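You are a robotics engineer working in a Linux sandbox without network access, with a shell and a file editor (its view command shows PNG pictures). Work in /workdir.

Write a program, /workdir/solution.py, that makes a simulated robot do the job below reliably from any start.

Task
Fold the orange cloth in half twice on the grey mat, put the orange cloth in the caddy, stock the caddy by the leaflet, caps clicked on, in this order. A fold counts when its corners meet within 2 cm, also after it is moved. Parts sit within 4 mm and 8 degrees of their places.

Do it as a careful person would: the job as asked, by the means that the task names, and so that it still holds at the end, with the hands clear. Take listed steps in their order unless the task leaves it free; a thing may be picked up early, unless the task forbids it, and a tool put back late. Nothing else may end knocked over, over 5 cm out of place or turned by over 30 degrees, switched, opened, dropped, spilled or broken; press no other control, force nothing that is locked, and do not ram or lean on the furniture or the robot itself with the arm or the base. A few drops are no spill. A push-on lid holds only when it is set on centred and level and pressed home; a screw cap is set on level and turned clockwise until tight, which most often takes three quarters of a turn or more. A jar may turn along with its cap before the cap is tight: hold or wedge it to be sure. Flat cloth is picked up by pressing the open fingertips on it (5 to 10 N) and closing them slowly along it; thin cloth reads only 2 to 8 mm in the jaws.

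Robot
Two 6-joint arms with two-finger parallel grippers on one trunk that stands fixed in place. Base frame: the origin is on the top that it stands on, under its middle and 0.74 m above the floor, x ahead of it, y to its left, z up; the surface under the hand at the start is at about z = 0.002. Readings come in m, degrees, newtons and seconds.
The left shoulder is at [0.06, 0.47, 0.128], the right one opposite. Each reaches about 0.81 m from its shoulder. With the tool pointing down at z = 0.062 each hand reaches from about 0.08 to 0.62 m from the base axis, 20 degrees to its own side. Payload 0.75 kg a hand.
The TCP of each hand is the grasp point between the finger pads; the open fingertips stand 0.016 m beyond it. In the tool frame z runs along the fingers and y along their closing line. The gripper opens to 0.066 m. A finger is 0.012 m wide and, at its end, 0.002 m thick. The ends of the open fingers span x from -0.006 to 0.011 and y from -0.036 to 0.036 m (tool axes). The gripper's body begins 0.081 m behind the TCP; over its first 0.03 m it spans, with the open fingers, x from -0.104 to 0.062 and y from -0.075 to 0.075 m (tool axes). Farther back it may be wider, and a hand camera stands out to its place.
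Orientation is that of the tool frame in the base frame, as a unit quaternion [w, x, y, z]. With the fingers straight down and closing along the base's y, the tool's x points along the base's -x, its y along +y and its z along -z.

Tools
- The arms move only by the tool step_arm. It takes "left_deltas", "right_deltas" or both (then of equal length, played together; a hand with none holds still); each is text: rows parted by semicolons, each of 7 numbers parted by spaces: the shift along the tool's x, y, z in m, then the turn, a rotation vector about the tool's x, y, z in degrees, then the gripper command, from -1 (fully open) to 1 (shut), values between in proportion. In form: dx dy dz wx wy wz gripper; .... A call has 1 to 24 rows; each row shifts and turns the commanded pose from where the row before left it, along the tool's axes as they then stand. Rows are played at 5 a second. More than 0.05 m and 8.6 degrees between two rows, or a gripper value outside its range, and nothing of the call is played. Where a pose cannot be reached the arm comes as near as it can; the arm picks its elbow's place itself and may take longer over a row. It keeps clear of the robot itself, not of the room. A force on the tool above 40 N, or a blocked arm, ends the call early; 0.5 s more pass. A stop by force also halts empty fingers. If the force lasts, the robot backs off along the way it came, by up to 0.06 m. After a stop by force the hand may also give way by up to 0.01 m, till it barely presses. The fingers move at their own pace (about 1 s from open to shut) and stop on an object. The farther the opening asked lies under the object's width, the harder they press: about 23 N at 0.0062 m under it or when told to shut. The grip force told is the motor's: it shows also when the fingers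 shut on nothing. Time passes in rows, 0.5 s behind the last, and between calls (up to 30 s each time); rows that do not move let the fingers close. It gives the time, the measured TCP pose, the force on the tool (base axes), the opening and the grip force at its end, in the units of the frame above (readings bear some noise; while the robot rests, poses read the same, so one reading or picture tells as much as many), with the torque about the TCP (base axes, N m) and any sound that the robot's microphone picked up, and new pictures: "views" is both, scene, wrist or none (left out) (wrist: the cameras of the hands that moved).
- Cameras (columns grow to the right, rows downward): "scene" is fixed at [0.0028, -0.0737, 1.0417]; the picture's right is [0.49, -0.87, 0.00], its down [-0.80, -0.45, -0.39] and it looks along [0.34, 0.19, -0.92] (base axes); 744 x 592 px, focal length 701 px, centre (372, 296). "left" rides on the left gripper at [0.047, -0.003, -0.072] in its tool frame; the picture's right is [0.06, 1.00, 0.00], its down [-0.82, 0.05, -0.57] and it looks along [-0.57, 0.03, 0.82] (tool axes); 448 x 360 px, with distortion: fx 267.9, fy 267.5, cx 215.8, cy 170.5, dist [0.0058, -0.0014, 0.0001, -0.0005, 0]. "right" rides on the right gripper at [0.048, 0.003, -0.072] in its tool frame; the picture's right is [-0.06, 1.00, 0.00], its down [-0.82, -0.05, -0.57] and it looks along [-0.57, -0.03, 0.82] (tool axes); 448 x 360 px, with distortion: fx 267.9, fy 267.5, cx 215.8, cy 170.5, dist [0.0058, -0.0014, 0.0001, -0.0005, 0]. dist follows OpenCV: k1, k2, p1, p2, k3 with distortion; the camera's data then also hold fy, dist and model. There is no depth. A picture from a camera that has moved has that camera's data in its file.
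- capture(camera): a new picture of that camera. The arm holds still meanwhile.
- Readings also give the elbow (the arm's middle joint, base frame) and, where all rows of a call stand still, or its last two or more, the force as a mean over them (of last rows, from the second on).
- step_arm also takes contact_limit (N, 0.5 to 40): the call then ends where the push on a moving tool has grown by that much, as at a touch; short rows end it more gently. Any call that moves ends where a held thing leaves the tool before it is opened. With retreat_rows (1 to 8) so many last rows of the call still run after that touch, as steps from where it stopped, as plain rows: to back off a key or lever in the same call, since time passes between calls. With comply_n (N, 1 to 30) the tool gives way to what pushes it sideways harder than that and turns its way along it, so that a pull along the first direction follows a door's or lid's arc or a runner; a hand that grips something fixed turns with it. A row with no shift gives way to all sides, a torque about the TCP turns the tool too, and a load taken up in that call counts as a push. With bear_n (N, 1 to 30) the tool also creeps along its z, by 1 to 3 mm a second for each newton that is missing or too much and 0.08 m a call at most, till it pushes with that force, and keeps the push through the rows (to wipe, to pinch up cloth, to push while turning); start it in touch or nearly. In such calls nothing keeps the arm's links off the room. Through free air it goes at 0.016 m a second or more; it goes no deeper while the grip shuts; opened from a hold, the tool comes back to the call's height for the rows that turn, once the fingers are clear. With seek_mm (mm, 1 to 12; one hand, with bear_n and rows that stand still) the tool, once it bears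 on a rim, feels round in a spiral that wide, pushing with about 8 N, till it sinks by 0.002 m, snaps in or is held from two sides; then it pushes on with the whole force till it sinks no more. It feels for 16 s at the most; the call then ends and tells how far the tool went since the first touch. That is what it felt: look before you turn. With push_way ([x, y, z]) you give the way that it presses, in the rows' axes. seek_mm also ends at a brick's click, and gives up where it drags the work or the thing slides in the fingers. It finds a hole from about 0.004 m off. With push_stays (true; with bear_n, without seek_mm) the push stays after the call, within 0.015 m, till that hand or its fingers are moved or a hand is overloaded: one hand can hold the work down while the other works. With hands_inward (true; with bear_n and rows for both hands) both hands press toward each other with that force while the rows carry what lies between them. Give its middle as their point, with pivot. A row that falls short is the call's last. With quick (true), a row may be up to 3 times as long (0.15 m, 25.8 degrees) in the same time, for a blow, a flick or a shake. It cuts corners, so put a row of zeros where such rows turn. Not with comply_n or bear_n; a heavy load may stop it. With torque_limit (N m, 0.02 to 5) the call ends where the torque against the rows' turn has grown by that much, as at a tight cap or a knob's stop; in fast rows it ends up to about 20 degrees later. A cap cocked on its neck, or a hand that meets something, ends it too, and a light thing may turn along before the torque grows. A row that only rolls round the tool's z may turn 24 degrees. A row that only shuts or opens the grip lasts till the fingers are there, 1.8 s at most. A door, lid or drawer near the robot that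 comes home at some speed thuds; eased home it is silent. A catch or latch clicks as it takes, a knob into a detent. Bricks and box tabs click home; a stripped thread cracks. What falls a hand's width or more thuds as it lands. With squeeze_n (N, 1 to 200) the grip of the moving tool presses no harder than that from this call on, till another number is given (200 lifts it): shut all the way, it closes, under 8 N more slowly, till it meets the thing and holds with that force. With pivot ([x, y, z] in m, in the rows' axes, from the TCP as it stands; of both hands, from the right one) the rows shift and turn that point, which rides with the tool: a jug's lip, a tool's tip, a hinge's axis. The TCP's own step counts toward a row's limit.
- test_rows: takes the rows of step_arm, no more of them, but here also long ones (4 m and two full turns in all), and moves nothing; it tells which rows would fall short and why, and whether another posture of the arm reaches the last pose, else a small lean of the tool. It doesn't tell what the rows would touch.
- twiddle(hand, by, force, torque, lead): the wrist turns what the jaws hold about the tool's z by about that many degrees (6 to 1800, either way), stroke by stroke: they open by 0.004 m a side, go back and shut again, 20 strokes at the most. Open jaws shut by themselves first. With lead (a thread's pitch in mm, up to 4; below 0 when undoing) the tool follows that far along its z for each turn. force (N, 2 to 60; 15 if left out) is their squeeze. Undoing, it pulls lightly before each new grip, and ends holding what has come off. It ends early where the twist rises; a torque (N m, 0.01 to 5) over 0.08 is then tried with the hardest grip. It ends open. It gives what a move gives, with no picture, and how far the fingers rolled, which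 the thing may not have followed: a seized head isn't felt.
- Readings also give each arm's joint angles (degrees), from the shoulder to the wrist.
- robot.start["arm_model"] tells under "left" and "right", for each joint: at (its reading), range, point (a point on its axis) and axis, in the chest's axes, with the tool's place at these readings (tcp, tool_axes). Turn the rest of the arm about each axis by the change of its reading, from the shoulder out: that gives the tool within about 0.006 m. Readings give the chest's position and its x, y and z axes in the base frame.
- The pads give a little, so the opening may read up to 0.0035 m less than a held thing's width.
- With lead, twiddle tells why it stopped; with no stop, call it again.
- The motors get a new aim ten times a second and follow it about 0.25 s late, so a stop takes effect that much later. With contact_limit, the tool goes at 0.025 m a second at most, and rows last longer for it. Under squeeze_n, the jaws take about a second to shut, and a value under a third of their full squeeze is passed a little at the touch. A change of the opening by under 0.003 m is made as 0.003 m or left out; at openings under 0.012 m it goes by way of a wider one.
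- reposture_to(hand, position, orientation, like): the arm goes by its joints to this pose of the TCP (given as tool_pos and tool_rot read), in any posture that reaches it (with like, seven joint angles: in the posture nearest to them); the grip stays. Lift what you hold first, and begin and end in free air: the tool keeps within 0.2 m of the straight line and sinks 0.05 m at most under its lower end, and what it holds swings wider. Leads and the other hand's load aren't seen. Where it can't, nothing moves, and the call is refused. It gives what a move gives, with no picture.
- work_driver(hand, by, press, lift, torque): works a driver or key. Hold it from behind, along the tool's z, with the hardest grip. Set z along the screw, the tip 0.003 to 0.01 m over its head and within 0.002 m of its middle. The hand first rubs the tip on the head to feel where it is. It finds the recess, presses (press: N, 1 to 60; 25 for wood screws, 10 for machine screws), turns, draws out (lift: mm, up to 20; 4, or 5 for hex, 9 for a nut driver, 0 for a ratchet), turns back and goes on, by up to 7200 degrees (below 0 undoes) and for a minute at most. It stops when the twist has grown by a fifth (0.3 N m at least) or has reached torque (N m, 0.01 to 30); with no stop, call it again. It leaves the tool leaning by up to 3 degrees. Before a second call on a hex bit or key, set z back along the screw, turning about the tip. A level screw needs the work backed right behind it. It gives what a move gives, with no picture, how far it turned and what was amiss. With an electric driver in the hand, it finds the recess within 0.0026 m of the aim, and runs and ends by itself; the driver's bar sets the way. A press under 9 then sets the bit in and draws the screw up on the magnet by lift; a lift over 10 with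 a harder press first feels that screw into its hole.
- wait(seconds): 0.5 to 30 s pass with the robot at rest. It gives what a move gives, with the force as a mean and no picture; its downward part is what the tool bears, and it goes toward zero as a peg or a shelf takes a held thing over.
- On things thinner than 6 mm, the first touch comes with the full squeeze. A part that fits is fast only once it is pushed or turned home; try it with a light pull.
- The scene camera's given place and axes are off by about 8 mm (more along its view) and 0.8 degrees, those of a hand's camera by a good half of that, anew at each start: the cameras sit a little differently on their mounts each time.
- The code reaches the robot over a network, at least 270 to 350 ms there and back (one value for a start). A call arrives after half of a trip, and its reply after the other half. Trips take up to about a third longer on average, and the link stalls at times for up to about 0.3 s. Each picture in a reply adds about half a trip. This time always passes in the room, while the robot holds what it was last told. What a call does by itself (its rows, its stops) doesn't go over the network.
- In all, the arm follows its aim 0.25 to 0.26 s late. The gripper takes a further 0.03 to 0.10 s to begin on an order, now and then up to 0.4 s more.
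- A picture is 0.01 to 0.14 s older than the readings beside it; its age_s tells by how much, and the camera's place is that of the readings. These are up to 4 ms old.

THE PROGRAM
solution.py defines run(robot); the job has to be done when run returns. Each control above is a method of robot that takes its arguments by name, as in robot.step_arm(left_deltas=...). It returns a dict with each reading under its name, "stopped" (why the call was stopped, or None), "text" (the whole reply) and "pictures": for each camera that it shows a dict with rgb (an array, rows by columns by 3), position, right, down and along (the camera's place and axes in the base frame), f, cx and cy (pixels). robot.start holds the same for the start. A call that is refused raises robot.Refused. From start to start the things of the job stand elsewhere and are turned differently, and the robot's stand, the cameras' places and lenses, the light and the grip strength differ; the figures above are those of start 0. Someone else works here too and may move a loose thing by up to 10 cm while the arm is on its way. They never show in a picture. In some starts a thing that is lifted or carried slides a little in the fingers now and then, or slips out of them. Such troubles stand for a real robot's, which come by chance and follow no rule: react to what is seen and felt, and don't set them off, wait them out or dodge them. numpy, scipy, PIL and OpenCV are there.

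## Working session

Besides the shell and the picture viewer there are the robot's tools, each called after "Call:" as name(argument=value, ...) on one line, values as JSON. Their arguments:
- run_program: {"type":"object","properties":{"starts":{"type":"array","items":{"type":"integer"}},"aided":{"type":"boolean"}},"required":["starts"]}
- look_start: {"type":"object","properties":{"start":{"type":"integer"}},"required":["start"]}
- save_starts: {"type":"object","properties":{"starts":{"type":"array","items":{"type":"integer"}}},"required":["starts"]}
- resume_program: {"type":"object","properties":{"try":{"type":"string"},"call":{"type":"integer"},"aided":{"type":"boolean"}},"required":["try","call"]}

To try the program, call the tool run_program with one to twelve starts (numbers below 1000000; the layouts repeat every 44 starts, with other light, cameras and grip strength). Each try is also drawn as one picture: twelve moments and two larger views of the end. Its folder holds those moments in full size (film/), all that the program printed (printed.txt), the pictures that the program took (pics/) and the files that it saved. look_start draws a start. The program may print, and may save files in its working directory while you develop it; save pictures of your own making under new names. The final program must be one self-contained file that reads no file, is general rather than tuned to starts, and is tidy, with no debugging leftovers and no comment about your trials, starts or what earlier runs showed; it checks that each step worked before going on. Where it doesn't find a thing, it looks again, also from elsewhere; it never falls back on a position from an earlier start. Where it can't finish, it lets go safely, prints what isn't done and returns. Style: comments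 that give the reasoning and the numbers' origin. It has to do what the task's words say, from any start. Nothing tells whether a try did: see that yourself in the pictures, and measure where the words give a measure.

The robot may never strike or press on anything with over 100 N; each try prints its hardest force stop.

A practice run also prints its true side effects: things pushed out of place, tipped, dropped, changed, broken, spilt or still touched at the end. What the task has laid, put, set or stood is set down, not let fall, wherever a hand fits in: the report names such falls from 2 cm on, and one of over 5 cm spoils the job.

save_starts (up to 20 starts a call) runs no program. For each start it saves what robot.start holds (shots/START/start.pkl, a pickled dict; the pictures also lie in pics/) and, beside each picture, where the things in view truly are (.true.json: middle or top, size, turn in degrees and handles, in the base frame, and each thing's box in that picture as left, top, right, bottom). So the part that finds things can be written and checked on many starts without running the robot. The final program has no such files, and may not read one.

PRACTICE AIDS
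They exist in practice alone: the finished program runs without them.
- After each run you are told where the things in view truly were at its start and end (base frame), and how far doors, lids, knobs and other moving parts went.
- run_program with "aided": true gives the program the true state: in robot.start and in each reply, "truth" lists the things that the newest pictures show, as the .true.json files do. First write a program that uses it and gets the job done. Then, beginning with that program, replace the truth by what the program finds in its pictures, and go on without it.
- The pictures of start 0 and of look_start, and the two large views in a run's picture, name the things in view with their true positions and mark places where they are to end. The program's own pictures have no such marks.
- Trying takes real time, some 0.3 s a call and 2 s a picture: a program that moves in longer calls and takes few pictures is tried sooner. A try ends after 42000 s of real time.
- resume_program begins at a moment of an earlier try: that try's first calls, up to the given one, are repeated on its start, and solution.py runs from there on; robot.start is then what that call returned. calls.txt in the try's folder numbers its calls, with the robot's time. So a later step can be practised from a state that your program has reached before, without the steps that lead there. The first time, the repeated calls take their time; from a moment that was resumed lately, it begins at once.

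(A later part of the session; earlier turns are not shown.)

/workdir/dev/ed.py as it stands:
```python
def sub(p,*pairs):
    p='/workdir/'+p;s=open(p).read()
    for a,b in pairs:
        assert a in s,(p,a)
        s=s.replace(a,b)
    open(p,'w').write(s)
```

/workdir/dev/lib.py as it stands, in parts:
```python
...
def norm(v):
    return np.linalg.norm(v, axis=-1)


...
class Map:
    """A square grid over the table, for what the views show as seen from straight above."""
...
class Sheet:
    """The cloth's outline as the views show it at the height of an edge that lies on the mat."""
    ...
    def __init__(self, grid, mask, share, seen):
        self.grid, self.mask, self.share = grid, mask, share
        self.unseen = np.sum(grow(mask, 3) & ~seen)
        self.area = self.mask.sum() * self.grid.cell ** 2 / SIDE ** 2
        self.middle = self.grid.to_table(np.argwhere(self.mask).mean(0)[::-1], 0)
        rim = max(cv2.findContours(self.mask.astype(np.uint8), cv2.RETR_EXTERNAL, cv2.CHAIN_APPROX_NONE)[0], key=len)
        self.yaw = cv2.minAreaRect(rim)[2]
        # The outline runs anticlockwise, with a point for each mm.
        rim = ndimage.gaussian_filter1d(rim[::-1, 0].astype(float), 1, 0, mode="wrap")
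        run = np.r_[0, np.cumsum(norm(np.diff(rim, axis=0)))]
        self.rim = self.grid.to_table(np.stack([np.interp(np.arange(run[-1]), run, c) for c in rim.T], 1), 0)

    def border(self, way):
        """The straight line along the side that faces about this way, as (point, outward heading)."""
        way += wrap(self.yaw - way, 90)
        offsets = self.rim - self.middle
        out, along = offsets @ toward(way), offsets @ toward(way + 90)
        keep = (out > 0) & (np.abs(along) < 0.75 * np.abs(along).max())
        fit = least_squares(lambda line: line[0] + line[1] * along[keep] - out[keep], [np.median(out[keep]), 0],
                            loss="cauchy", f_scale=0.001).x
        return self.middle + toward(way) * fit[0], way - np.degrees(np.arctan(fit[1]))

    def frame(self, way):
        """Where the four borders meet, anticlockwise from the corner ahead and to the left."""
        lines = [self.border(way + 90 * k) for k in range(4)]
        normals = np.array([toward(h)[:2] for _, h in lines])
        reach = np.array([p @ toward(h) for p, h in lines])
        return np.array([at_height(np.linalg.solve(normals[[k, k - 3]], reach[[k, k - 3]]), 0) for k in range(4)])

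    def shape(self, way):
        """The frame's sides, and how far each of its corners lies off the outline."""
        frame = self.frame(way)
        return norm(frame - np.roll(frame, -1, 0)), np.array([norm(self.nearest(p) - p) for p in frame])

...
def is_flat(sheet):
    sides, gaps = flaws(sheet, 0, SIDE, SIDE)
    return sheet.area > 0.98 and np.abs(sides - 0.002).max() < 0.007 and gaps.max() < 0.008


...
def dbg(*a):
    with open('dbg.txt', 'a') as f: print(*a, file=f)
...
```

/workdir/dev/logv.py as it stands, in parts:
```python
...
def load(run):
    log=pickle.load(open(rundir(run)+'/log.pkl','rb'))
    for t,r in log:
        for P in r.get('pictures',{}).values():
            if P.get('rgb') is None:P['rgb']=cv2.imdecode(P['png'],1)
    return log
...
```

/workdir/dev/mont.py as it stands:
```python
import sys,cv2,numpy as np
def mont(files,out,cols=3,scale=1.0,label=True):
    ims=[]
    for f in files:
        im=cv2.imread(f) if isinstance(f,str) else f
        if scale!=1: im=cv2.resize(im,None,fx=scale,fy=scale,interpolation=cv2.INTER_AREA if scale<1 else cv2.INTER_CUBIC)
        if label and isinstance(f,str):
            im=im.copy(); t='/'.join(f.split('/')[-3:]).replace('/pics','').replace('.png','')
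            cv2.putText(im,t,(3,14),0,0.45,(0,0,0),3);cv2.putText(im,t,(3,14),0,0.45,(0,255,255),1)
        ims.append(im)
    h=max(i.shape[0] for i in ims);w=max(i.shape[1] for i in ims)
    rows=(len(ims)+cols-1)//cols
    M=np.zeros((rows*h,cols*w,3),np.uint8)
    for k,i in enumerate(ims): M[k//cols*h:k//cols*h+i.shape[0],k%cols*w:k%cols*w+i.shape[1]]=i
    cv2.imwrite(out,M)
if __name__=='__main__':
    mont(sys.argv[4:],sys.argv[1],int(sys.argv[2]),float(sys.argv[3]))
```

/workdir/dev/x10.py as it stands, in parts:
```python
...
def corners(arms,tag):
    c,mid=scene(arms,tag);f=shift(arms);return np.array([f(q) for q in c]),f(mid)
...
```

```bash
cd /workdir && cat dev/c.sh; bash dev/c.sh 121 | cut -c1-330; for s in 0 17; do grep -E "^(cloth|sheet)" runs/121_start$s/dbg.txt | sed -e 's/^cloth.*sides/ T/' | paste - - | cut -c1-150 | head -16; done
```

```text
# c.sh run : one line per start
for d in /workdir/runs/$1*; do echo -n "${d##*_start}: "; grep -h '^sheet\|^## \(pair\|toss\|MISS\|GONE\|STOP\|GAP\)\|Trouble:\|Error' $d/dbg.txt | sed 's/^## //; s/^sheet \(.\)[a-z]* \([0-9.]*\) .*\] \(MIS \([0-9]*\)\)\? unseen.*/\1\2(\4)/; s/()//; s/\([a-z]\)0\./\1./; s/pair /P/' | cut -c1-60 | tr '\n' ' '; echo; done
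0: l.433 P145b 3-0 l.930 l.976 l1.005 l.991 l1.012 P114f 2-1 l.974 l.998 l1.002 l1.012 P117b 3-0 l.955 l.996 l1.009 l1.009 P131b 3-0 
1: l.374 P173f 3-2 l.904 l.985 l.996 l1.023 s.539(12) p.274(12) t.266(13) 
10: l.402 P171f 3-2 l.882 l.933 l.926 l.938 P115b 0-x l.895 l.935 l.946 l.937 P112b 0-x l.915 l.952 l.948 l.970 l1.006 s.527(12) p.284(32) toss right l.269 P179b 0-x l.276 P113b 0~-x l.369 P249b 0~-x l.269 P199b x-x l.313 P172f x-2 l.336 P176b 0-3 l.777 P203f x-2 l.926 l.989 l.983 l1.006 l.989 P204b 0-3~ l.904 l.971 
11: l.363 P195b 3-0 l.951 l.980 l1.016 l1.009 l1.021 P147b 2-3 l.996 s.539(12) p.269(15) t.259(23) 
14: l.404 P185f 3-2 l.960 l1.018 l1.013 s.531(9) p.274(15) t.264(26) 
16: l.406 P171b 3-0 l.978 l.982 l1.006 l.993 P107b 3-0 l.956 l.969 l1.002 s.531(11) p.275(14) t.255(13) 
17: l.357 P147b 3-0 l.975 l.982 l1.014 l1.004 l1.017 P142b 2-3 l.933 l.987 l1.016 GAP 8 s.529(10) p.266(11) t.265(13) 
2: l.291 P218b 0-2 l.423 P176f 1-x l.469 P177b 1~-0 l.947 l.996 l1.008 l1.013 l1.000 P200f 1-2 GAP 12 GAP -5 GAP 1 l.922 l1.022 s.536(3) p.272(16) t.257(22) 
3: l.385 P183f 3-2 l.939 l1.020 s.533(9) p.270(11) t.258(14) 
5: l.374 P140b 3-0 l.976 l.999 l1.017 s.537(5) p.278(15) t.257(18) 
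6: l.301 P205b 0-2 l.433 P199f 0-3 l.920 l1.009 s.536(10) p.283(20) toss right l.335 P153b 2-x STOP stopped in row 7 (right hand): the arm was blocked; the l.263 P231b x-x l.416 P103b x-3 l.630 P187f 1-0 l.933 l1.011 s.535(13) p.271(18) t.251(17) 
8: l.378 P153f 3-2 l.942 l1.015 s.528(8) p.274(15) t.273(21) 
 T [223  73 119 227] diag [191 197]	sheet laid 0.433 [190, 222, 138, 192] [17, 11, 40, 5]  unseen 0
 T [247 271 273 268] diag [366 382]	sheet laid 0.930 [274, 244, 270, 284] [0, 3, 1, 11]  unseen 0
 T [273 277 255 277] diag [379 387]	sheet laid 0.976 [283, 279, 274, 262] [2, 6, 0, 3]  unseen 0
 T [273 278 276 277] diag [388 392]	sheet laid 1.005 [284, 278, 267, 279] [1, 5, 1, 2]  unseen 0
 T [277 277 260 278] diag [383 389]	sheet laid 0.991 [279, 281, 278, 265] [0, 4, 1, 3]  unseen 0
 T [274 277 277 277] diag [390 392]	sheet laid 1.012 [284, 279, 267, 282] [0, 3, 1, 2]  unseen 0
 T [273 242 274 266] diag [379 368]	sheet laid 0.974 [286, 277, 251, 283] [13, 4, 1, 2]  unseen 0
 T [272 274 277 273] diag [386 389]	sheet laid 0.998 [284, 279, 257, 283] [5, 4, 1, 5]  unseen 0
 T [278 278 262 276] diag [386 388]	sheet laid 1.002 [278, 281, 276, 272] [2, 4, 0, 3]  unseen 0
 T [273 276 278 276] diag [389 391]	sheet laid 1.012 [285, 278, 268, 284] [4, 3, 1, 3]  unseen 0
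 T [277 244 277 249] diag [370 371]	sheet laid 0.955 [260, 280, 258, 281] [3, 8, 0, 3]  unseen 0
 T [278 276 259 277] diag [387 384]	sheet laid 0.996 [279, 284, 278, 267] [2, 4, 5, 2]  unseen 0
 T [275 274 278 277] diag [392 389]	sheet laid 1.009 [284, 278, 262, 282] [4, 4, 2, 3]  unseen 0
 T [279 276 266 277] diag [390 386]	sheet laid 1.009 [280, 283, 277, 272] [2, 2, 3, 2]  unseen 0
 T [176  89 136 211] diag [223 171]	sheet laid 0.357 [189, 190, 122, 169] [4, 5, 1, 19]  unseen 0
 T [257 272 267 260] diag [384 362]	sheet laid 0.975 [281, 272, 265, 278] [1, 20, 6, 9]  unseen 0
 T [271 274 255 275] diag [382 379]	sheet laid 0.982 [281, 280, 273, 264] [0, 14, 1, 3]  unseen 0
 T [277 277 273 276] diag [390 390]	sheet laid 1.014 [281, 280, 272, 280] [1, 2, 1, 4]  unseen 0
 T [278 277 265 276] diag [385 389]	sheet laid 1.004 [279, 281, 277, 272] [0, 4, 2, 3]  unseen 0
 T [276 277 277 277] diag [392 391]	sheet laid 1.017 [283, 277, 273, 282] [0, 2, 2, 3]  unseen 0
 T [251 277 235 264] diag [357 370]	sheet laid 0.933 [259, 276, 255, 276] [4, 3, 2, 1]  unseen 0
 T [276 258 274 277] diag [386 382]	sheet laid 0.987 [280, 285, 276, 260] [2, 7, 3, 3]  unseen 0
 T [276 275 275 278] diag [393 388]	sheet laid 1.016 [280, 281, 279, 275] [3, 1, 2, 1]  unseen 0
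 T [ 10 277   7 278] diag [282 273]	sheet strip 0.529 [138, 288, 148, 281] [0, 6, 7, 4] MIS 10 unseen 0
 T [8 9 4 4] diag [12  4]	sheet packet 0.266 [143, 136, 148, 142] [3, 4, 5, 4] MIS 11 unseen 0
 T [13 12  4  8] diag [13 12]	sheet tray 0.265 [147, 142, 142, 140] [8, 2, 6, 4] MIS 13 unseen 0
```

```bash
cd /workdir && cat dev/sv.py; ls runs/121_start0/dbg | head -20; python - <<'E'
import cv2,glob,numpy as np
f=sorted(glob.glob('runs/121_start0/dbg/*S_laid*'))
ims=[cv2.imread(f[k]) for k in (2,3,4,5,7,12)]
cv2.imwrite('dev/v/a.png',cv2.resize(np.vstack([np.hstack(ims[:3]),np.hstack(ims[3:])]),None,fx=.8,fy=.8,interpolation=cv2.INTER_AREA))
E
```

```text
"""sv.py 'runglob,runglob' pattern cols scale : montage of saved debug images"""
import sys,glob;sys.path.insert(0,'/workdir/dev')
from mont import mont
fs=[f for r in sys.argv[1].split(',') for d in sorted(glob.glob('/workdir/runs/'+r)) for f in sorted(set(g for p in sys.argv[2].split(',') for g in glob.glob(d+'/dbg/*'+p+'*.jpg')))]
mont(fs,'/workdir/dev/v/a.png',int(sys.argv[3]),float(sys.argv[4]),False);print(len(fs))
028_S_laid.jpg
054_S_laid.jpg
066_S_laid.jpg
076_S_laid.jpg
088_S_laid.jpg
100_S_laid.jpg
121_S_laid.jpg
131_S_laid.jpg
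143_S_laid.jpg
155_S_laid.jpg
174_S_laid.jpg
186_S_laid.jpg
196_S_laid.jpg
208_S_laid.jpg
```

View /workdir/dev/v/a.png

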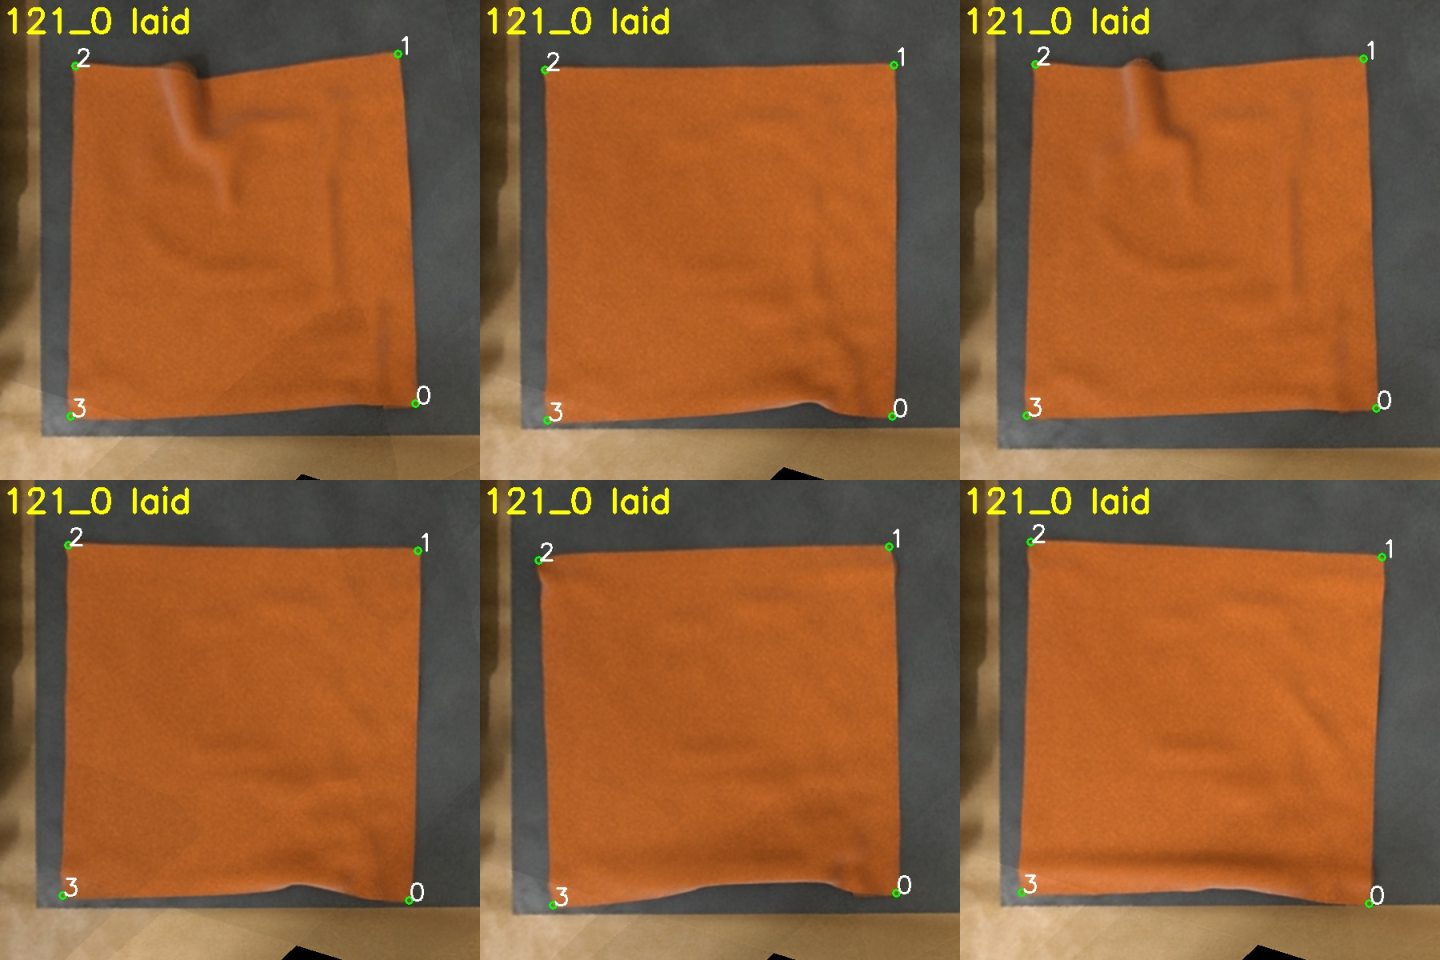

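```bash
cd /workdir && cat > dev/tug.py <<'E'
import glob,sys,re,numpy as np
for d in sorted(glob.glob('/workdir/runs/'+sys.argv[1]+'*')):
    L=open(d+'/dbg.txt').read().split('\n');mv=[]
    for i,l in enumerate(L):
        m=re.match(r'\s*(\d+)\s+\d+ ([lr]) n(\d+) \[([^\]]*)\] e \[([^\]]*)\]',l)
        if m:mv.append((i,int(m[1]),m[2],np.array(m[4].split(),float)*1e3,np.array(m[5].split(),float),l))
    for k in range(2,len(mv)-1):
        if mv[k][1]==mv[k+1][1] and 'bear' in mv[k][5] and mv[k-2][1]==mv[k-1][1]:
            a,b,c,e=mv[k-2][3],mv[k-1][3],mv[k][3],mv[k+1][3]
            nx=[l for l in L[mv[k][0]:] if l.startswith('cloth')][0]
            print(d.split('_start')[1],'gap %.0f -> %.0f'%(np.linalg.norm(a-b),np.linalg.norm(c-e)),'L',(c-a).round().astype(int),'R',(e-b).round().astype(int),'err',mv[k][4][:2].round(),mv[k+1][4][:2].round(),nx[nx.index('sides'):nx.index('diag')])
E
python dev/tug.py 121 | head -50; grep -m3 -n bear runs/121_start0/dbg.txt | cut -c1-250
```

```text
0 gap 255 -> 236 L [ 56 -13  -4] R [62  6 -4] err [ -9. -14.] [-3.  7.] sides [273 277 255 277] 
0 gap 252 -> 254 L [-7  2 -3] R [-17   0  -4] err [17.  0.] [8. 2.] sides [273 278 276 277] 
0 gap 255 -> 237 L [ 21 -14  -2] R [24  4 -6] err [ -7. -14.] [-4.  4.] sides [277 277 260 278] 
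0 gap 254 -> 252 L [-13   1  -6] R [-25   2  -4] err [19.  0.] [7. 2.] sides [274 277 277 277] 
0 gap 251 -> 250 L [-42   2  -2] R [-56   1  -3] err [22. -1.] [8. 4.] sides [272 274 277 273] 
0 gap 255 -> 242 L [29 -8 -5] R [27  5 -3] err [ 0. -9.] [-2.  5.] sides [278 278 262 276] 
0 gap 256 -> 252 L [-15   0  -5] R [-29   4  -4] err [22.  1.] [8. 3.] sides [273 276 278 276] 
0 gap 253 -> 236 L [ 58 -12  -3] R [61  5 -4] err [ -7. -13.] [-4.  6.] sides [278 276 259 277] 
0 gap 260 -> 256 L [-7  0 -4] R [-17   4  -2] err [18.  0.] [8. 4.] sides [275 274 278 277] 
0 gap 258 -> 245 L [ 32 -10  -5] R [29  4 -6] err [-1. -9.] [-3.  4.] sides [279 276 266 277] 
1 gap 228 -> 253 L [-44  13  -6] R [-56 -11  -4] err [20. -0.] [9. 3.] sides [276 259 273 276] 
1 gap 255 -> 242 L [20 -8 -5] R [21  5 -4] err [-5. -8.] [-4.  5.] sides [278 278 277 264] 
1 gap 257 -> 254 L [-22   1  -5] R [-29   4  -3] err [17.  2.] [10.  4.] sides [277 276 276 277] 
10 gap 219 -> 239 L [-52  12  -5] R [-54  -8  -3] err [12. -3.] [11.  6.] sides [269 252 233 272] 
10 gap 253 -> 241 L [20 -8 -2] R [22  5 -3] err [ -4. -10.] [-3.  6.] sides [272 251 242 268] 
10 gap 217 -> 238 L [-21  12  -2] R [-27  -9  -4] err [15. -2.] [9. 6.] sides [271 251 240 276] 
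10 gap 254 -> 239 L [ 56 -11  -3] R [60  4 -4] err [ -9. -12.] [-5.  5.] sides [275 250 246 258] 
10 gap 222 -> 245 L [-13  12  -4] R [-17 -12  -7] err [12. -3.] [7. 3.] sides [276 254 238 260] 
10 gap 244 -> 239 L [25 -5 -1] R [30  0 -3] err [ -7. -12.] [-3.  7.] sides [278 253 240 255] 
10 gap 256 -> 234 L [ 52 -17  -2] R [61  5 -4] err [-13. -18.] [-4.  6.] sides [276 265 252 254] 
10 gap 241 -> 253 L [-13   6  -3] R [-16  -6  -6] err [12. -2.] [9. 2.] sides [274 263 244 261] 
10 gap 242 -> 239 L [29 -6 -3] R [33 -3 -5] err [ -8. -14.] [-4.  5.] sides [277 265 254 260] 
10 gap 243 -> 252 L [-20   6  -3] R [-28  -3  -5] err [19. -1.] [10.  4.] sides [275 273 269 274] 
10 gap 246 -> 253 L [-45   6  -7] R [-54  -2  -6] err [20.  1.] [10.  2.] sides [259 268 262 261] 
10 gap 246 -> 237 L [33 -7 -4] R [35  1 -6] err [ -6. -13.] [-5.  7.] sides [262 275 259 264] 
10 gap 253 -> 255 L [-22   3  -5] R [-30   0  -4] err [20.  1.] [11.  1.] sides [265 274 270 264] 
10 gap 250 -> 239 L [26 -9 -3] R [29  2 -6] err [ -7. -12.] [-4.  6.] sides [263 275 261 265] 
10 gap 229 -> 228 L [49 -6 -6] R [59 -4 -5] err [-14. -19.] [-7.  9.] sides [272 271 253 268] 
60: 36  119 l n5 [ 0.419  -0.0526  0.006 ] e [ 1.2 -0.9 -4.6 -0.5  0.   0.1] F [-2.0, 3.4, 9.1] op 0.0326 1.8 {'squeeze_n': 200, 'bear_n': 5, 'push_way': [-0.4255, 0.0007, 0.905]} 
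61: 37  121 l n1 [ 0.411  -0.0575  0.0064] e [-7.8 -4.8  0.3 -0.2  0.5 -0.5] F [-1.2, -1.8, 6.7] op 0.002 23.1 {'squeeze_n': 20, 'bear_n': 5, 'push_way': [-0.4336, 0.0001, 0.9011]} 
63: 38  123 r n5 [ 0.2974 -0.209   0.0037] e [ 1.2  0.5 -5.4  0.1 -0.2  0. ] F [-3.0, -3.5, 12.5] op 0.032 0.1 {'squeeze_n': 200, 'bear_n': 5, 'push_way': [0.0061, -0.0036, 1.0]} Traceback (most recent call last):
  File "/workdir/dev/tug.py", line 10, in <module>
    nx=[l for l in L[mv[k][0]:] if l.startswith('cloth')][0]
       ~~~~~~~~~~~~~~~~~~~~~~~~~~~~~~~~~~~~~~~~~~~~~~~~~~^^^
IndexError: list index out of range
```

```bash
cd /workdir && ls dev/*.py | tr '\n' ' '; echo; grep -l "Sheet.seen_in" dev/*.py; cat dev/build.py; sed -n 1,140p src/b_view.py
```

```text
dev/base.py dev/build.py dev/c1.py dev/c2.py dev/c3.py dev/cal1.py dev/cal2.py dev/cal3.py dev/cal4.py dev/cl.py dev/cl2.py dev/cl3.py dev/col.py dev/ed.py dev/en.py dev/f_sheet_old.py dev/fake.py dev/fing.py dev/fr.py dev/fr2.py dev/fr3.py dev/g1.py dev/g2.py dev/g3.py dev/g4.py dev/g_cloth_old.py dev/g_fold_old.py dev/h1.py dev/hook.py dev/k1.py dev/lib.py dev/logv.py dev/mont.py dev/mv.py dev/p1.py dev/p2.py dev/p3.py dev/p4.py dev/p5.py dev/pa1.py dev/pv.py dev/q1.py dev/q2.py dev/replay.py dev/s1.py dev/s2.py dev/scene.py dev/sv.py dev/t1.py dev/t10.py dev/t11.py dev/t2.py dev/t3.py dev/t4.py dev/t5.py dev/t6.py dev/t7.py dev/t8.py dev/t9.py dev/top.py dev/tug.py dev/x1.py dev/x10.py dev/x11.py dev/x12.py dev/x13.py dev/x14.py dev/x15.py dev/x16.py dev/x17.py dev/x18.py dev/x19.py dev/x2.py dev/x20.py dev/x21.py dev/x22.py dev/x23.py dev/x24.py dev/x25.py dev/x26.py dev/x27.py dev/x28.py dev/x29.py dev/x3.py dev/x30.py dev/x31.py dev/x32.py dev/x33.py dev/x34.py dev/x35.py dev/x36.py dev/x37.py dev/x38.py dev/x39.py dev/x4.py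 dev/x40.py dev/x41.py dev/x42.py dev/x43.py dev/x5.py dev/x6.py dev/x7.py dev/x8.py dev/x9.py 
dev/c2.py
dev/f_sheet_old.py
dev/fake.py
dev/lib.py
"""build.py dev [experiment.py] | final | lib"""
import sys,glob,re
parts=[open(f).read().rstrip('\n')+'\n' for f in sorted(glob.glob('/workdir/src/*.py'))]
src='\n\n'.join(parts)
if sys.argv[1]=='final':
    src='\n'.join(l for l in src.split('\n') if not l.rstrip().endswith('#DBG'))
    assert 'dbg' not in src.lower()
    open('/workdir/solution.py','w').write(src)
else:
    src=src.replace('def run(robot):','def main(robot):')+'\n\n'+open('/workdir/dev/hook.py').read()
    open('/workdir/dev/lib.py','w').write(src)
    if sys.argv[1]=='dev':
        if len(sys.argv)>2:src+='\n\n'+open(sys.argv[2]).read()
        src+='\n\ndef run(robot):\n    dev_run(robot, main)\n'
        open('/workdir/solution.py','w').write(src)
compile(src,'s','exec')
# ---------------------------------------------------------------------------------------------
# Pictures, and the calibration of the arms from them
# ---------------------------------------------------------------------------------------------

# Sizes of the mat and the caddy, measured in pictures. The caddy's own frame has x along the
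# row of sockets, from the first to the last of the leaflet, and y from them toward the tray.
MAT_HALF = np.array([0.21, 0.19])
MAT_TOP = 0.002
BLOCK = (np.array([-0.1, -0.125, 0.0]), np.array([0.1, -0.063, 0.024]))
TRAY = (np.array([-0.1, -0.063, 0.0]), np.array([0.1, 0.125, 0.034]))
TRAY_MIDDLE = np.array([0.0, 0.031, 0.004])
TRAY_HALF = np.array([0.096, 0.09])
SOCKETS = np.array([[x, -0.094, 0.024] for x in (-0.07025, -0.01925, 0.02875, 0.07075)])
SOCKET_RADII = (0.0165, 0.0215, 0.013, 0.0175)
SOCKET_DEPTH = 0.02

# Colours are told by ln(red / green) and ln(blue / green), which shade hardly changes. Each
# camera's cast is taken out by bringing the wooden top to these values.
WOOD = np.array([0.25, -0.48])


class Edges:
    """Points on a thing's edges, with the edge's direction and the normals of both its faces."""

    def __init__(self, rows):
        self.at, self.along, self.first, self.second = (np.array(c, float) for c in zip(*rows))


def box_edges(low, high, spacing=0.009):
    rows, axes = [], np.eye(3)
    for a, i, j in itertools.product(range(3), (0, 1), (0, 1)):
        b, c = (a + 1) % 3, (a + 2) % 3
        count = max(1, int((high[a] - low[a]) / spacing))
        for t in (np.arange(count) + 0.5) / count:
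            p = np.empty(3)
            p[a], p[b], p[c] = low[a] + (high[a] - low[a]) * t, (low, high)[i][b], (low, high)[j][c]
            rows.append((p, axes[a], axes[b] * (2 * i - 1), axes[c] * (2 * j - 1)))
    return rows


MAT_EDGES = Edges(r for r in box_edges(np.r_[-MAT_HALF, 0], np.r_[MAT_HALF, MAT_TOP])
                  if r[0][2] == MAT_TOP)
CADDY_EDGES = Edges(r for r in box_edges(*BLOCK) + box_edges(*TRAY) if r[0][1] != TRAY[0][1])
RIM_EDGES = Edges((centre + radius * toward(a), toward(a + 90), -toward(a), -toward(a))
                  for centre, radius in zip(SOCKETS, SOCKET_RADII) for a in range(0, 360, 15))


def finger_lines(opening, sign):
    """The corners of a fingertip and the directions of the two long edges that outline the finger
    in its hand's camera (tool frame; triangulated from pictures at several openings)."""
    near, far = (np.array([x, sign * opening / 2, TIP[2]]) for x in (0.0074, -0.0028))
    return near, far, np.array([0.18, sign * 0.511, -1]), np.array([-0.363, sign * 0.101, -1])


def finger_edges(opening):
    rows = []
    for sign in (-1, 1):
        near, far, outer, inner = finger_lines(opening, sign)
        for start, way, steps, out in ((near, outer, np.linspace(0.002, 0.03, 14), [1, 0, 0]),
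                                       (far, inner, np.linspace(0.003, 0.055, 20), [0, -sign, 0]),
                                       (near, far - near, np.linspace(0.2, 0.8, 6), [0, -sign, 0])):
            rows += [(start + way * t, unit(way), out, out) for t in steps]
    return Edges(rows)


def read_pose(reply, side):
    turn = Rotation.from_quat(np.roll(reply[side + "_tool_rot"], -1))
    return np.array(reply[side + "_tool_pos"], float), turn.as_matrix()


def sample(image, pixels, order=1, outside=None):
    mode = {"mode": "nearest"} if outside is None else {"cval": outside}
    return ndimage.map_coordinates(image, [pixels[..., 1], pixels[..., 0]], order=order, **mode)


def blobs(mask, least):
    """The connected parts of a mask with at least so many pixels, the largest first."""
    count, labels, stats, _ = cv2.connectedComponentsWithStats(mask.astype(np.uint8))
    order = sorted(range(1, count), key=lambda k: -stats[k, cv2.CC_STAT_AREA])
    return [labels == k for k in order if stats[k, cv2.CC_STAT_AREA] >= least]


def grow(mask, pixels):
    """The mask widened by so many pixels, or narrowed for a negative number."""
    disc = cv2.getStructuringElement(cv2.MORPH_ELLIPSE, (2 * abs(pixels) + 1,) * 2)
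    return (cv2.dilate if pixels > 0 else cv2.erode)(mask.astype(np.uint8), disc) > 0


class View:
    """A hand camera's picture with the best estimate of where it was taken."""

    def __init__(self, reply, side, world):
        picture = reply["pictures"][side]
        self.side, self.world, self.rgb = side, world, picture["rgb"]
        self.shape = self.rgb.shape[:2]
        self.opening = reply[side + "_opening"]
        p, R = read_pose(reply, side)
        self.joints = inverse(side, p, R)
        axes = np.array([picture["right"], picture["down"], picture["along"]]).T
        self.given_mount = R.T @ (picture["position"] - p), R.T @ axes
        self.given_focal = np.array([picture["f"], picture.get("fy", picture["f"])])
        self.centre = np.array([picture["cx"], picture["cy"]]) - 0.5
        self.radial = picture.get("dist", [0.0])[0]
        self.play = np.zeros(6)     # what the arm's model misses in this one posture
        self.covered = np.zeros(self.shape, bool)   # by parts, which hide the caddy's edges
        self.smooth = cv2.GaussianBlur(self.rgb.astype(np.float32), (0, 0), 0.7) + 4
        world.mounts.setdefault(side, self.given_mount)
        self.balance()
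        self.place()

    def balance(self):
        cast = self.world.casts.get(self.side, np.zeros(2))
        image = self.smooth * np.exp([-cast[0], 0, -cast[1]]).astype(np.float32)
        red, green, blue = np.moveaxis(image, 2, 0)
        level = image.mean(axis=2)
        self.light = np.log(level)
        self.red, self.blue = np.log(red / green), np.log(blue / green)
        # Differences instead of ratios keep a blurred edge in its place.
        self.tealness, self.warmth = (green - red) / level, (red - blue) / level
        wood = (np.abs(self.red - WOOD[0]) < 0.12) & (np.abs(self.blue - WOOD[1]) < 0.15)
        self.table_light = np.median(self.light[wood] if wood.mean() > 0.02 else self.light)

    def place(self):
        """Take up the newest calibration."""
        self.tool = self.world.tool_pose(self.side, self.joints, self.play)
        self.at, self.axes = self.world.camera_pose(self.side, self.tool)
        self.focal = self.given_focal * (1 + self.world.arm(self.side)[FOCAL] / 100)
        mask = np.zeros(self.shape, np.uint8)
        for sign in (-1, 1):
            near, far, outer, inner = finger_lines(self.opening, sign)
            # The last two corners take in the bulge at the finger's root.
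            corners = [near, far, far + inner * 0.085, near + outer * 0.055,
                       near + outer * 0.046 + [0.005, 0, 0], near + outer * 0.046 + [0.005, sign * 0.05, 0],
                       near + outer * 0.07 + [-0.03, sign * 0.05, 0]]
            outline = self.pixels(self.from_tool(np.array(corners)))
            cv2.fillConvexPoly(mask, cv2.convexHull(np.round(outline).astype(np.int32)), 1)
        self.free = ~grow(mask, 3)

    def from_tool(self, points):
        return self.tool[0] + points @ self.tool[1].T
```

```bash
cd /workdir && cat dev/c2.py dev/logv.py dev/fake.py dev/ed.py dev/mont.py | cut -c1-220
```

```text
"""collect sheets of runs into a cache: rim, share, truth"""
import sys,re,ast;sys.path.insert(0,'/workdir/dev')
from fake import *
import lib
lib.dbg=lambda *a:None
out=[]
for pat in sys.argv[2:]:
  for d in sorted(glob.glob('/workdir/runs/'+pat)):
    run=d.split('/')[-1];log=load(run);c=None;off=0
    for l in open(d+'/dbg.txt'):
        if l.startswith('resumed'):off=int(l.split()[1][:-4].split('_')[-1])
        if l.startswith('cloth [['):c=np.array(ast.literal_eval(l[6:l.index(']]')+2]))/1e3
        m=re.match(r'saved (\w+) (\d+)',l)
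        if m and m[1] in('heap','laid','tug','fwd','strip','packet','sheet') and c is not None:
            k,wd,a,e=pickle.load(open(f'{d}/state_{m[1]}_{m[2]}.pkl','rb'));w=World();vars(w).update(wd);i=int(m[2])-off
            vs=[View(r,'right',w) for t,r in log[:i+1] if 'right' in r.get('pictures',{})][-3:]
            w.adjust(vs,('mat','caddy'),CLOSE,keep=False);sh=Sheet.seen_in(vs,np.array([.37,-.12,0]))
            g=sh.grid;v=dict(vars(sh));v['grid']=vars(g);v['share']=v['share'].astype(np.float16)
            out.append((run,m[1],int(m[2]),v,c))
pickle.dump(out,open('/workdir/dev/'+sys.argv[1],'wb'));print(len(out))
import sys,pickle,cv2,numpy as np,glob
sys.path.insert(0,'/workdir/dev')
from mont import mont
def rundir(run):return sorted(glob.glob(f'/workdir/runs/{run}'))[-1]
def load(run):
    log=pickle.load(open(rundir(run)+'/log.pkl','rb'))
    for t,r in log:
        for P in r.get('pictures',{}).values():
            if P.get('rgb') is None:P['rgb']=cv2.imdecode(P['png'],1)
    return log
def pics(run,sel=None,cam=None,tag=None):
    log=load(run);out=[]
    for i,(t,r) in enumerate(log):
        if sel and i not in sel:continue
        if tag and not t.startswith(tag):continue
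        for c,P in r.get('pictures',{}).items():
            if cam and c not in cam:continue
            im=np.ascontiguousarray(P['rgb'][...,::-1])
            if c=='scene' and cam!=['scene']:im=cv2.resize(im,(452,360),interpolation=cv2.INTER_AREA)[:,:448].copy()
            s=f'{i} {t} {c[0]}';cv2.putText(im,s,(3,20),0,0.7,(0,0,0),4);cv2.putText(im,s,(3,20),0,0.7,(0,255,255),1);out.append(im)
    return out
if __name__=='__main__':
    a=sys.argv;sel=[i for p in a[2].split(',') for i in range(int(p.split('-')[0]),int(p.split('-')[-1])+1)]
    ims=[i for run in a[1].split(',') for i in pics(run,sel,a[5].split(',') if len(a)>5 else None)]
    mont(ims,'/workdir/dev/v/a.png',int(a[3]),float(a[4]));print(len(ims))
"""a robot that only adds up its rows, for catching exceptions"""
import sys;sys.path.insert(0,'/workdir/dev')
from replay import *
class Fake:
    Refused=Exception
    def __init__(s,reply):
        s.start=dict(reply);s.start['pictures']={};s.r=dict(s.start);s.n=0;s.pose={k:read_pose(reply,k) for k in SHOULDER}
    def step_arm(s,**k):
        r=dict(s.r);s.n+=1
        for side in SHOULDER:
            if side+'_deltas' not in k:continue
            p,R=s.pose[side];rows=k[side+'_deltas'].split(';');assert len(rows)<=24
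            for row in rows:
                v=np.array(row.split(),float);assert norm(v[:3])<=.05 and norm(v[3:6])<=8.6,v
                p=p+R@v[:3];R=R@rot(v[3:6]);q=inverse(side,p,R)
                if not reachable(side,p,R,0):print('unreachable',side,p,q)
            s.pose[side]=p,R;r[side+'_tool_pos']=p;r[side+'_tool_rot']=np.roll(Rotation.from_matrix(R).as_quat(),1)
            r[side+'_opening']=max(.002,(1-v[6])/2*.066);r[side+'_grasp_force']=20.
        r['stopped']=None;r['text']='';r['time_s']+=len(rows)*.2+.8;s.r=r;return r
    def capture(s,**k):return {'pictures':{}}
def state(run,name):
    f=sorted(glob.glob(rundir(run)+f'/state_{name}*.pkl'),key=lambda f:int(f[:-4].split('_')[-1]))[0];k,wd,a,e=pickle.load(open(f,'rb'));w=World();vars(w).update(wd);return w,int(f[:-4].split('_')[-1])
def sheet_at(run,name,log=None,n=3):
    w,i=state(run,name);log=log or load(run);off=0
    l=([x for x in open(rundir(run)+'/dbg.txt') if x.startswith('resumed')]+['-'])[0].split()
    if l[0]=='resumed':off=int(l[1][:-4].split('_')[-1])
    vs=[View(r,'right',w) for t,r in log[:i-off+1] if 'right' in r.get('pictures',{})][-n:]
    w.adjust(vs,('mat','caddy'),CLOSE,keep=False);return Sheet.seen_in(vs,np.array([.37,-.12,0])),w,log[i-off][1]
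import glob
def sub(p,*pairs):
    p='/workdir/'+p;s=open(p).read()
    for a,b in pairs:
        assert a in s,(p,a)
        s=s.replace(a,b)
    open(p,'w').write(s)
import sys,cv2,numpy as np
def mont(files,out,cols=3,scale=1.0,label=True):
    ims=[]
    for f in files:
        im=cv2.imread(f) if isinstance(f,str) else f
        if scale!=1: im=cv2.resize(im,None,fx=scale,fy=scale,interpolation=cv2.INTER_AREA if scale<1 else cv2.INTER_CUBIC)
        if label and isinstance(f,str):
            im=im.copy(); t='/'.join(f.split('/')[-3:]).replace('/pics','').replace('.png','')
            cv2.putText(im,t,(3,14),0,0.45,(0,0,0),3);cv2.putText(im,t,(3,14),0,0.45,(0,255,255),1)
        ims.append(im)
    h=max(i.shape[0] for i in ims);w=max(i.shape[1] for i in ims)
    rows=(len(ims)+cols-1)//cols
    M=np.zeros((rows*h,cols*w,3),np.uint8)
    for k,i in enumerate(ims): M[k//cols*h:k//cols*h+i.shape[0],k%cols*w:k%cols*w+i.shape[1]]=i
    cv2.imwrite(out,M)
if __name__=='__main__':
    mont(sys.argv[4:],sys.argv[1],int(sys.argv[2]),float(sys.argv[3]))
```

```bash
cd /workdir && python - <<'E'
import sys;sys.path.insert(0,'dev')
from ed import sub
sub('src/f_sheet.py',
("        self.grid, self.mask, self.share = grid, mask, share\n","        self.grid, self.mask, self.share, self.seen = grid, mask, share, seen\n"),
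("    def border(self, way):",'''    def taut(self):
        """The same with its hollows bridged, as where a hem bows up between its corners."""
        hull = cv2.convexHull(cv2.findNonZero(self.mask.astype(np.uint8)))
        return Sheet(self.grid, cv2.fillConvexPoly(np.zeros(self.mask.shape, np.uint8), hull, 1) > 0, self.share, self.seen)

    def border(self, way):'''))
sub('dev/c2.py',("m[1] in('heap','laid','tug','fwd','strip','packet','sheet')","m[1] in('laid','strip','packet')"))
E
python dev/build.py lib; time python dev/c2.py sh121.pkl '121*' '120*' '119*' '118*' 2>&1 | tail -3
cat > dev/c4.py <<'E'
import sys;sys.path.insert(0,'/workdir/dev')
from lib import *
for run,tag,n,v,c in pickle.load(open('/workdir/dev/'+sys.argv[1],'rb')):
    if tag!='laid':continue
    sh=Sheet.__new__(Sheet);vars(sh).update(v);g=Map.__new__(Map);vars(g).update(v['grid']);sh.grid=g
    if sh.area<.96:continue
    t=sh.taut();f=lambda a:' '.join('%3d'%round(x*1e3) for x in a)
    def err(fr):
        k=[norm(c[:,:2]-p[:2]).argmin() for p in fr];q=c[k]*[1,1,0];d=fr-q
        return np.array([d[0,0]+d[1,0],d[2,0]+d[3,0]])/2,norm(q-np.roll(q,-1,0))
    e1,ts=err(sh.frame(0));e2,_=err(t.frame(0));s,gp=t.shape(0)
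    print(run[:3],run.split('start')[1].rjust(2),'%.3f %.3f'%(sh.area,t.area),'T',f(ts),'|',f(s),'|',f(gp),'| e',f(e1),f(e2),'F' if is_flat(sh) else '')
E
python dev/c4.py sh121.pkl | head -70
```

```text
    self.opening = reply[side + "_opening"]
                   ~~~~~^^^^^^^^^^^^^^^^^^^
KeyError: 'right_opening'
real	0m12.911s
user	0m12.355s
sys	0m0.492s
Traceback (most recent call last):
  File "/workdir/dev/c4.py", line 3, in <module>
    for run,tag,n,v,c in pickle.load(open('/workdir/dev/'+sys.argv[1],'rb')):
                                     ~~~~^^^^^^^^^^^^^^^^^^^^^^^^^^^^^^^^^^
FileNotFoundError: [Errno 2] No such file or directory: '/workdir/dev/sh121.pkl'
```

```bash
cd /workdir && sed -i "s/if 'right' in r.get('pictures',{})\]\[-3:\]/if 'right' in r.get('pictures',{}) and 'right_opening' in r][-3:]/" dev/c2.py && time python dev/c2.py sh121.pkl '121*' 2>&1 | tail -3;python dev/c4.py sh121.pkl | head -70
```

```text
129
121  0 0.976 1.009 T 277 273 277 255 | 286 281 284 265 |   2   6   4   5 | e  -4   0  -1  -1 
121  0 1.005 1.038 T 277 273 278 276 | 284 280 283 283 |   3   5   4   4 | e  -2   7   0   1 
121  0 0.991 1.020 T 278 277 277 260 | 286 283 284 267 |   2   4   4   4 | e  -3   1   1   0 
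121  0 1.012 1.045 T 277 274 277 277 | 284 281 283 285 |   3   4   4   4 | e  -1   7   1   1 
121  0 0.974 1.001 T 267 273 242 274 | 283 279 263 287 |  11   5   3   5 | e   5   6   5   7 
121  0 0.998 1.038 T 273 272 274 277 | 283 280 281 287 |   6   5   4   7 | e   1  12   2   1 
121  0 1.002 1.029 T 276 278 278 262 | 284 285 284 273 |   6   5   4   6 | e  -3  -1   0  -1 
121  0 1.012 1.043 T 276 273 276 278 | 285 279 281 288 |   6   4   3   5 | e   0   6   1   1 
121  0 0.995 1.023 T 277 278 276 259 | 284 287 283 268 |   5   5   6   5 | e  -2  -3   0  -1 
121  0 1.009 1.043 T 277 275 274 278 | 284 282 280 286 |   5   4   3   4 | e   0   9   1   0 
121  0 1.009 1.034 T 277 279 276 266 | 285 287 283 274 |   5   4   5   4 | e   0  -2   2  -1 
121  1 0.985 1.016 T 276 259 273 276 | 281 266 283 290 |   6   4   3   8 | e   3   5   1   2 
121  1 0.996 1.026 T 279 278 277 264 | 284 284 283 274 |   5   4   2   3 | e  -1  -7   0  -1 
121  1 1.023 1.053 T 277 276 277 277 | 283 283 284 288 |   5   3   2   4 | e   0   1   0  -1 F
121 10 0.970 1.001 T 277 265 254 259 | 283 278 282 270 |   3   5  15   4 | e  -6 -11   0 -11 
121 10 1.006 1.035 T 275 273 269 274 | 281 282 282 284 |   3   5   3   3 | e   0  -1  -1  -3 F
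121 10 0.989 1.023 T 268 259 260 261 | 285 282 276 282 |  16   7  10   6 | e   3   2   2  -4 
121 10 0.983 1.014 T 275 262 265 259 | 284 283 280 272 |   8   6  11   5 | e  -1  -6  -2  -4 
121 10 1.006 1.039 T 274 265 264 270 | 285 284 280 283 |   9   7  11   5 | e   1  -3  -1  -5 
121 10 0.989 1.018 T 275 263 265 260 | 284 283 281 273 |   8   5  11   5 | e  -1  -6  -1  -4 
121 10 0.972 1.000 T 271 271 268 253 | 283 283 283 266 |   9  13   8   4 | e  -6  -5  -3  -4 
121 11 0.980 1.012 T 272 267 262 246 | 290 285 279 266 |   2  15   7  10 | e  -6   6  -6   6 
121 11 1.016 1.046 T 276 274 268 261 | 285 284 284 283 |   2   4   2  10 | e  -2   8  -1   5 
121 11 1.009 1.035 T 276 275 266 255 | 288 284 285 274 |   3   5   3  10 | e  -4   7  -2   6 
121 11 1.020 1.052 T 276 274 268 267 | 286 281 285 286 |   2   4   2  10 | e  -2   9  -1   6 
121 11 0.997 1.029 T 261 270 271 272 | 286 276 277 288 |  10   9   5   4 | e   1   1  -3   1 F
121 14 0.960 0.991 T 253 265 259 259 | 277 273 267 291 |  20   2   7   3 | e  11  -6   9  -2 
121 14 1.014 1.051 T 270 274 272 268 | 283 281 284 292 |  11   6   5   6 | e   8   1   7   1 F
121 14 1.013 1.040 T 275 277 275 261 | 285 284 286 277 |   5   4   5   4 | e   0  -2   3   0 F
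121 16 0.977 1.004 T 264 272 270 276 | 269 282 279 284 |   4   5   6   7 | e   3   2   3   2 
121 16 0.982 1.014 T 277 278 274 254 | 288 285 283 263 |   3   7   5   5 | e  -5  -2  -3   0 
121 16 1.006 1.032 T 277 277 273 274 | 284 282 281 280 |   2   5   3   4 | e   0   2   0   0 
121 16 0.993 1.019 T 279 278 275 261 | 285 284 283 269 |   3   4   4   4 | e  -3  -2  -1   0 
121 16 0.968 1.011 T 276 272 273 257 | 291 280 284 264 |   2  12   8   3 | e -10  -5  -5  -3 
121 16 1.002 1.029 T 278 277 274 272 | 284 284 280 277 |   2   5   3   3 | e  -1   0  -1   1 F
121 17 0.979 1.026 T 260 257 272 267 | 284 282 281 283 |   2  25   7  11 | e  -8   7  -8   1 
121 17 0.982 1.017 T 275 271 274 255 | 289 284 284 264 |   2  14   3   6 | e  -9  -3  -5  -1 
121 17 1.014 1.046 T 276 277 277 273 | 285 283 284 282 |   2   4   3   6 | e  -2   1  -1   1 
121 17 1.005 1.037 T 276 278 277 265 | 287 285 284 273 |   2   5   2   5 | e  -5   0  -3   0 
121 17 1.017 1.050 T 277 276 277 277 | 286 282 285 285 |   2   4   2   5 | e  -2   3  -1   0 
121 17 0.987 1.015 T 274 277 276 258 | 282 287 283 266 |   4   8   5   2 | e  -3  -4  -2  -1 
121 17 1.016 1.047 T 275 278 276 275 | 283 286 283 283 |   6   6   4   3 | e   2   0   1   0 F
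121  2 0.996 1.027 T 276 273 263 246 | 291 280 281 275 |   6   6   5  13 | e  -1   4   0   4 
121  2 1.009 1.045 T 276 276 269 257 | 287 280 283 285 |   4   3   2  10 | e   3   7   2   5 
121  2 1.013 1.039 T 277 276 262 257 | 287 280 282 282 |   3   3   3  14 | e   1   7   2   6 
121  2 1.000 1.050 T 277 274 271 265 | 289 279 283 287 |   3   5   3  13 | e  -1  14   1   3 
121  2 1.022 1.047 T 273 277 273 273 | 283 284 282 287 |   9   4   5   4 | e   2  -1   1  -1 F
121  3 1.020 1.042 T 275 271 262 277 | 281 284 282 286 |   5   3  10   6 | e   1  -4   0  -5 F
121  5 0.976 1.006 T 262 269 273 271 | 266 281 282 288 |   4   5   7  12 | e   3   3   2   2 
121  5 0.999 1.028 T 275 277 278 260 | 284 289 284 269 |   2   7   3   6 | e  -2  -1  -1   0 
121  5 1.017 1.051 T 276 275 279 273 | 283 286 286 283 |   2   6   3   6 | e   0   4   1   1 F
121  6 1.009 1.036 T 271 277 276 266 | 285 285 281 278 |   5   6   4   5 | e   2  -1   4  -2 F
121  6 1.011 1.035 T 273 269 262 274 | 282 285 279 284 |   5   4   9   6 | e   2  -4   1  -4 F
121  8 1.015 1.036 T 273 276 272 273 | 280 282 283 286 |   9   3   5   7 | e   2   2   1   1 
real	1m32.387s
user	1m28.227s
sys	0m1.410s
```

```bash
cd /workdir && for k in 30 31 32 33 34 35 36 37 38 39 40 41 42 43; do echo "--- x$k $(wc -l < dev/x$k.py) $(head -3 dev/x$k.py | tr '\n' ' ' | cut -c1-230)"; done; cat dev/x38.py | cut -c1-200
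```

```text
--- x30 45 def scene(arms,tag,at,half=70):     r=arms.robot.capture(camera='scene');P=r['pictures']['scene']     m=at-P['position'];u=int(P['cx']+P['f']*(m@P['right'])/(m@P['along']));v=int(P['cy']+P['f']*(m@P['down'])/(m@P['along'])) 
--- x31 32 def scene(arms,tag,at,half=70):     r=arms.robot.capture(camera='scene');P=r['pictures']['scene']     m=at-P['position'];u=int(P['cx']+P['f']*(m@P['right'])/(m@P['along']));v=int(P['cy']+P['f']*(m@P['down'])/(m@P['along'])) 
--- x32 37 def scene(arms,tag,at,half=70):     r=arms.robot.capture(camera='scene');P=r['pictures']['scene']     m=at-P['position'];u=int(P['cx']+P['f']*(m@P['right'])/(m@P['along']));v=int(P['cy']+P['f']*(m@P['down'])/(m@P['along'])) 
--- x33 26 def second(arms,room,sheet):     frame=sheet.frame(STRIP_WAY);o,c=(frame[1]+frame[2])/2,(frame[0]+frame[3])/2;inward=heading(c-o);b=toward(inward)     hem,crease=(at_height(sheet.edge(p-toward(way)*.05,way),CLOTH_Z) for p,way in((
--- x34 16 def main(robot):     globals().update(variant(VARS))     arms,e=dbg_resume(robot);room=Room(arms.world);S='right' 
--- x35 37 def bare2(arms,hem,crease,inward):     for attempt in range(5):         arms.jaws["right"]=PINCH 
--- x36 55 def scene(arms,tag,at,half=70):     r=arms.robot.capture(camera='scene');P=r['pictures']['scene']     m=at-P['position'];u=int(P['cx']+P['f']*(m@P['right'])/(m@P['along']));v=int(P['cy']+P['f']*(m@P['down'])/(m@P['along'])) 
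--- x37 56 def scene(arms,tag,at,half=70):     r=arms.robot.capture(camera='scene');P=r['pictures']['scene']     m=at-P['position'];u=int(P['cx']+P['f']*(m@P['right'])/(m@P['along']));v=int(P['cy']+P['f']*(m@P['down'])/(m@P['along'])) 
--- x38 9 def main(robot):     globals().update(variant(VARS));MORE[0]=1     arms,e=dbg_resume(robot);room=Room(arms.world) 
--- x39 54 def scene(arms,tag,at,half=70):     r=arms.robot.capture(camera='scene');P=r['pictures']['scene']     m=at-P['position'];u=int(P['cx']+P['f']*(m@P['right'])/(m@P['along']));v=int(P['cy']+P['f']*(m@P['down'])/(m@P['along'])) 
--- x40 19 def main(robot):     V=variant(VARS)     arms,e=dbg_resume(robot);room=Room(arms.world) 
--- x41 24 def main(robot):     V=variant(VARS)     arms,e=dbg_resume(robot);room=Room(arms.world) 
--- x42 45 """stow variants""" def nip2(arms, side, inward, opening):     arms.play({side: [(arms.joints(side), opening)] * 5}, squeeze_n=200, **downward(arms, side, 3)) 
--- x43 38 """stow variants""" def nip2(arms, side, inward, opening):     arms.play({side: [(arms.joints(side), opening)] * 5}, squeeze_n=200, **downward(arms, side, 3)) 
def main(robot):
    globals().update(variant(VARS));MORE[0]=1
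    arms,e=dbg_resume(robot);room=Room(arms.world)
    sh=look_at_cloth(arms);dbg_corners(arms)
    if sh.area>.8:fold_first(arms,room,sh);sh=look_at_cloth(arms);dbg_look(arms,sh,1)
    if sh.area>.4:fold_second(arms,room,sh);sh=look_at_cloth(arms);dbg_look(arms,sh,2);dbg_ends(arms,sh.frame(FOLD_WAY)[1:2],[FOLD_WAY-45],'free')
    if sh.area<.4:stow(arms,room,sh);sh=look_at_cloth(arms,True);dbg_look(arms,sh,3)
A=dict(WS=.003,CZ=.013,CI=.032,CO=.003,GU=.021,GV=.030,CS=.014,SA=8,SI=.015,WIDE_NIP=.05,SE=.078)
VARS=[A]
```

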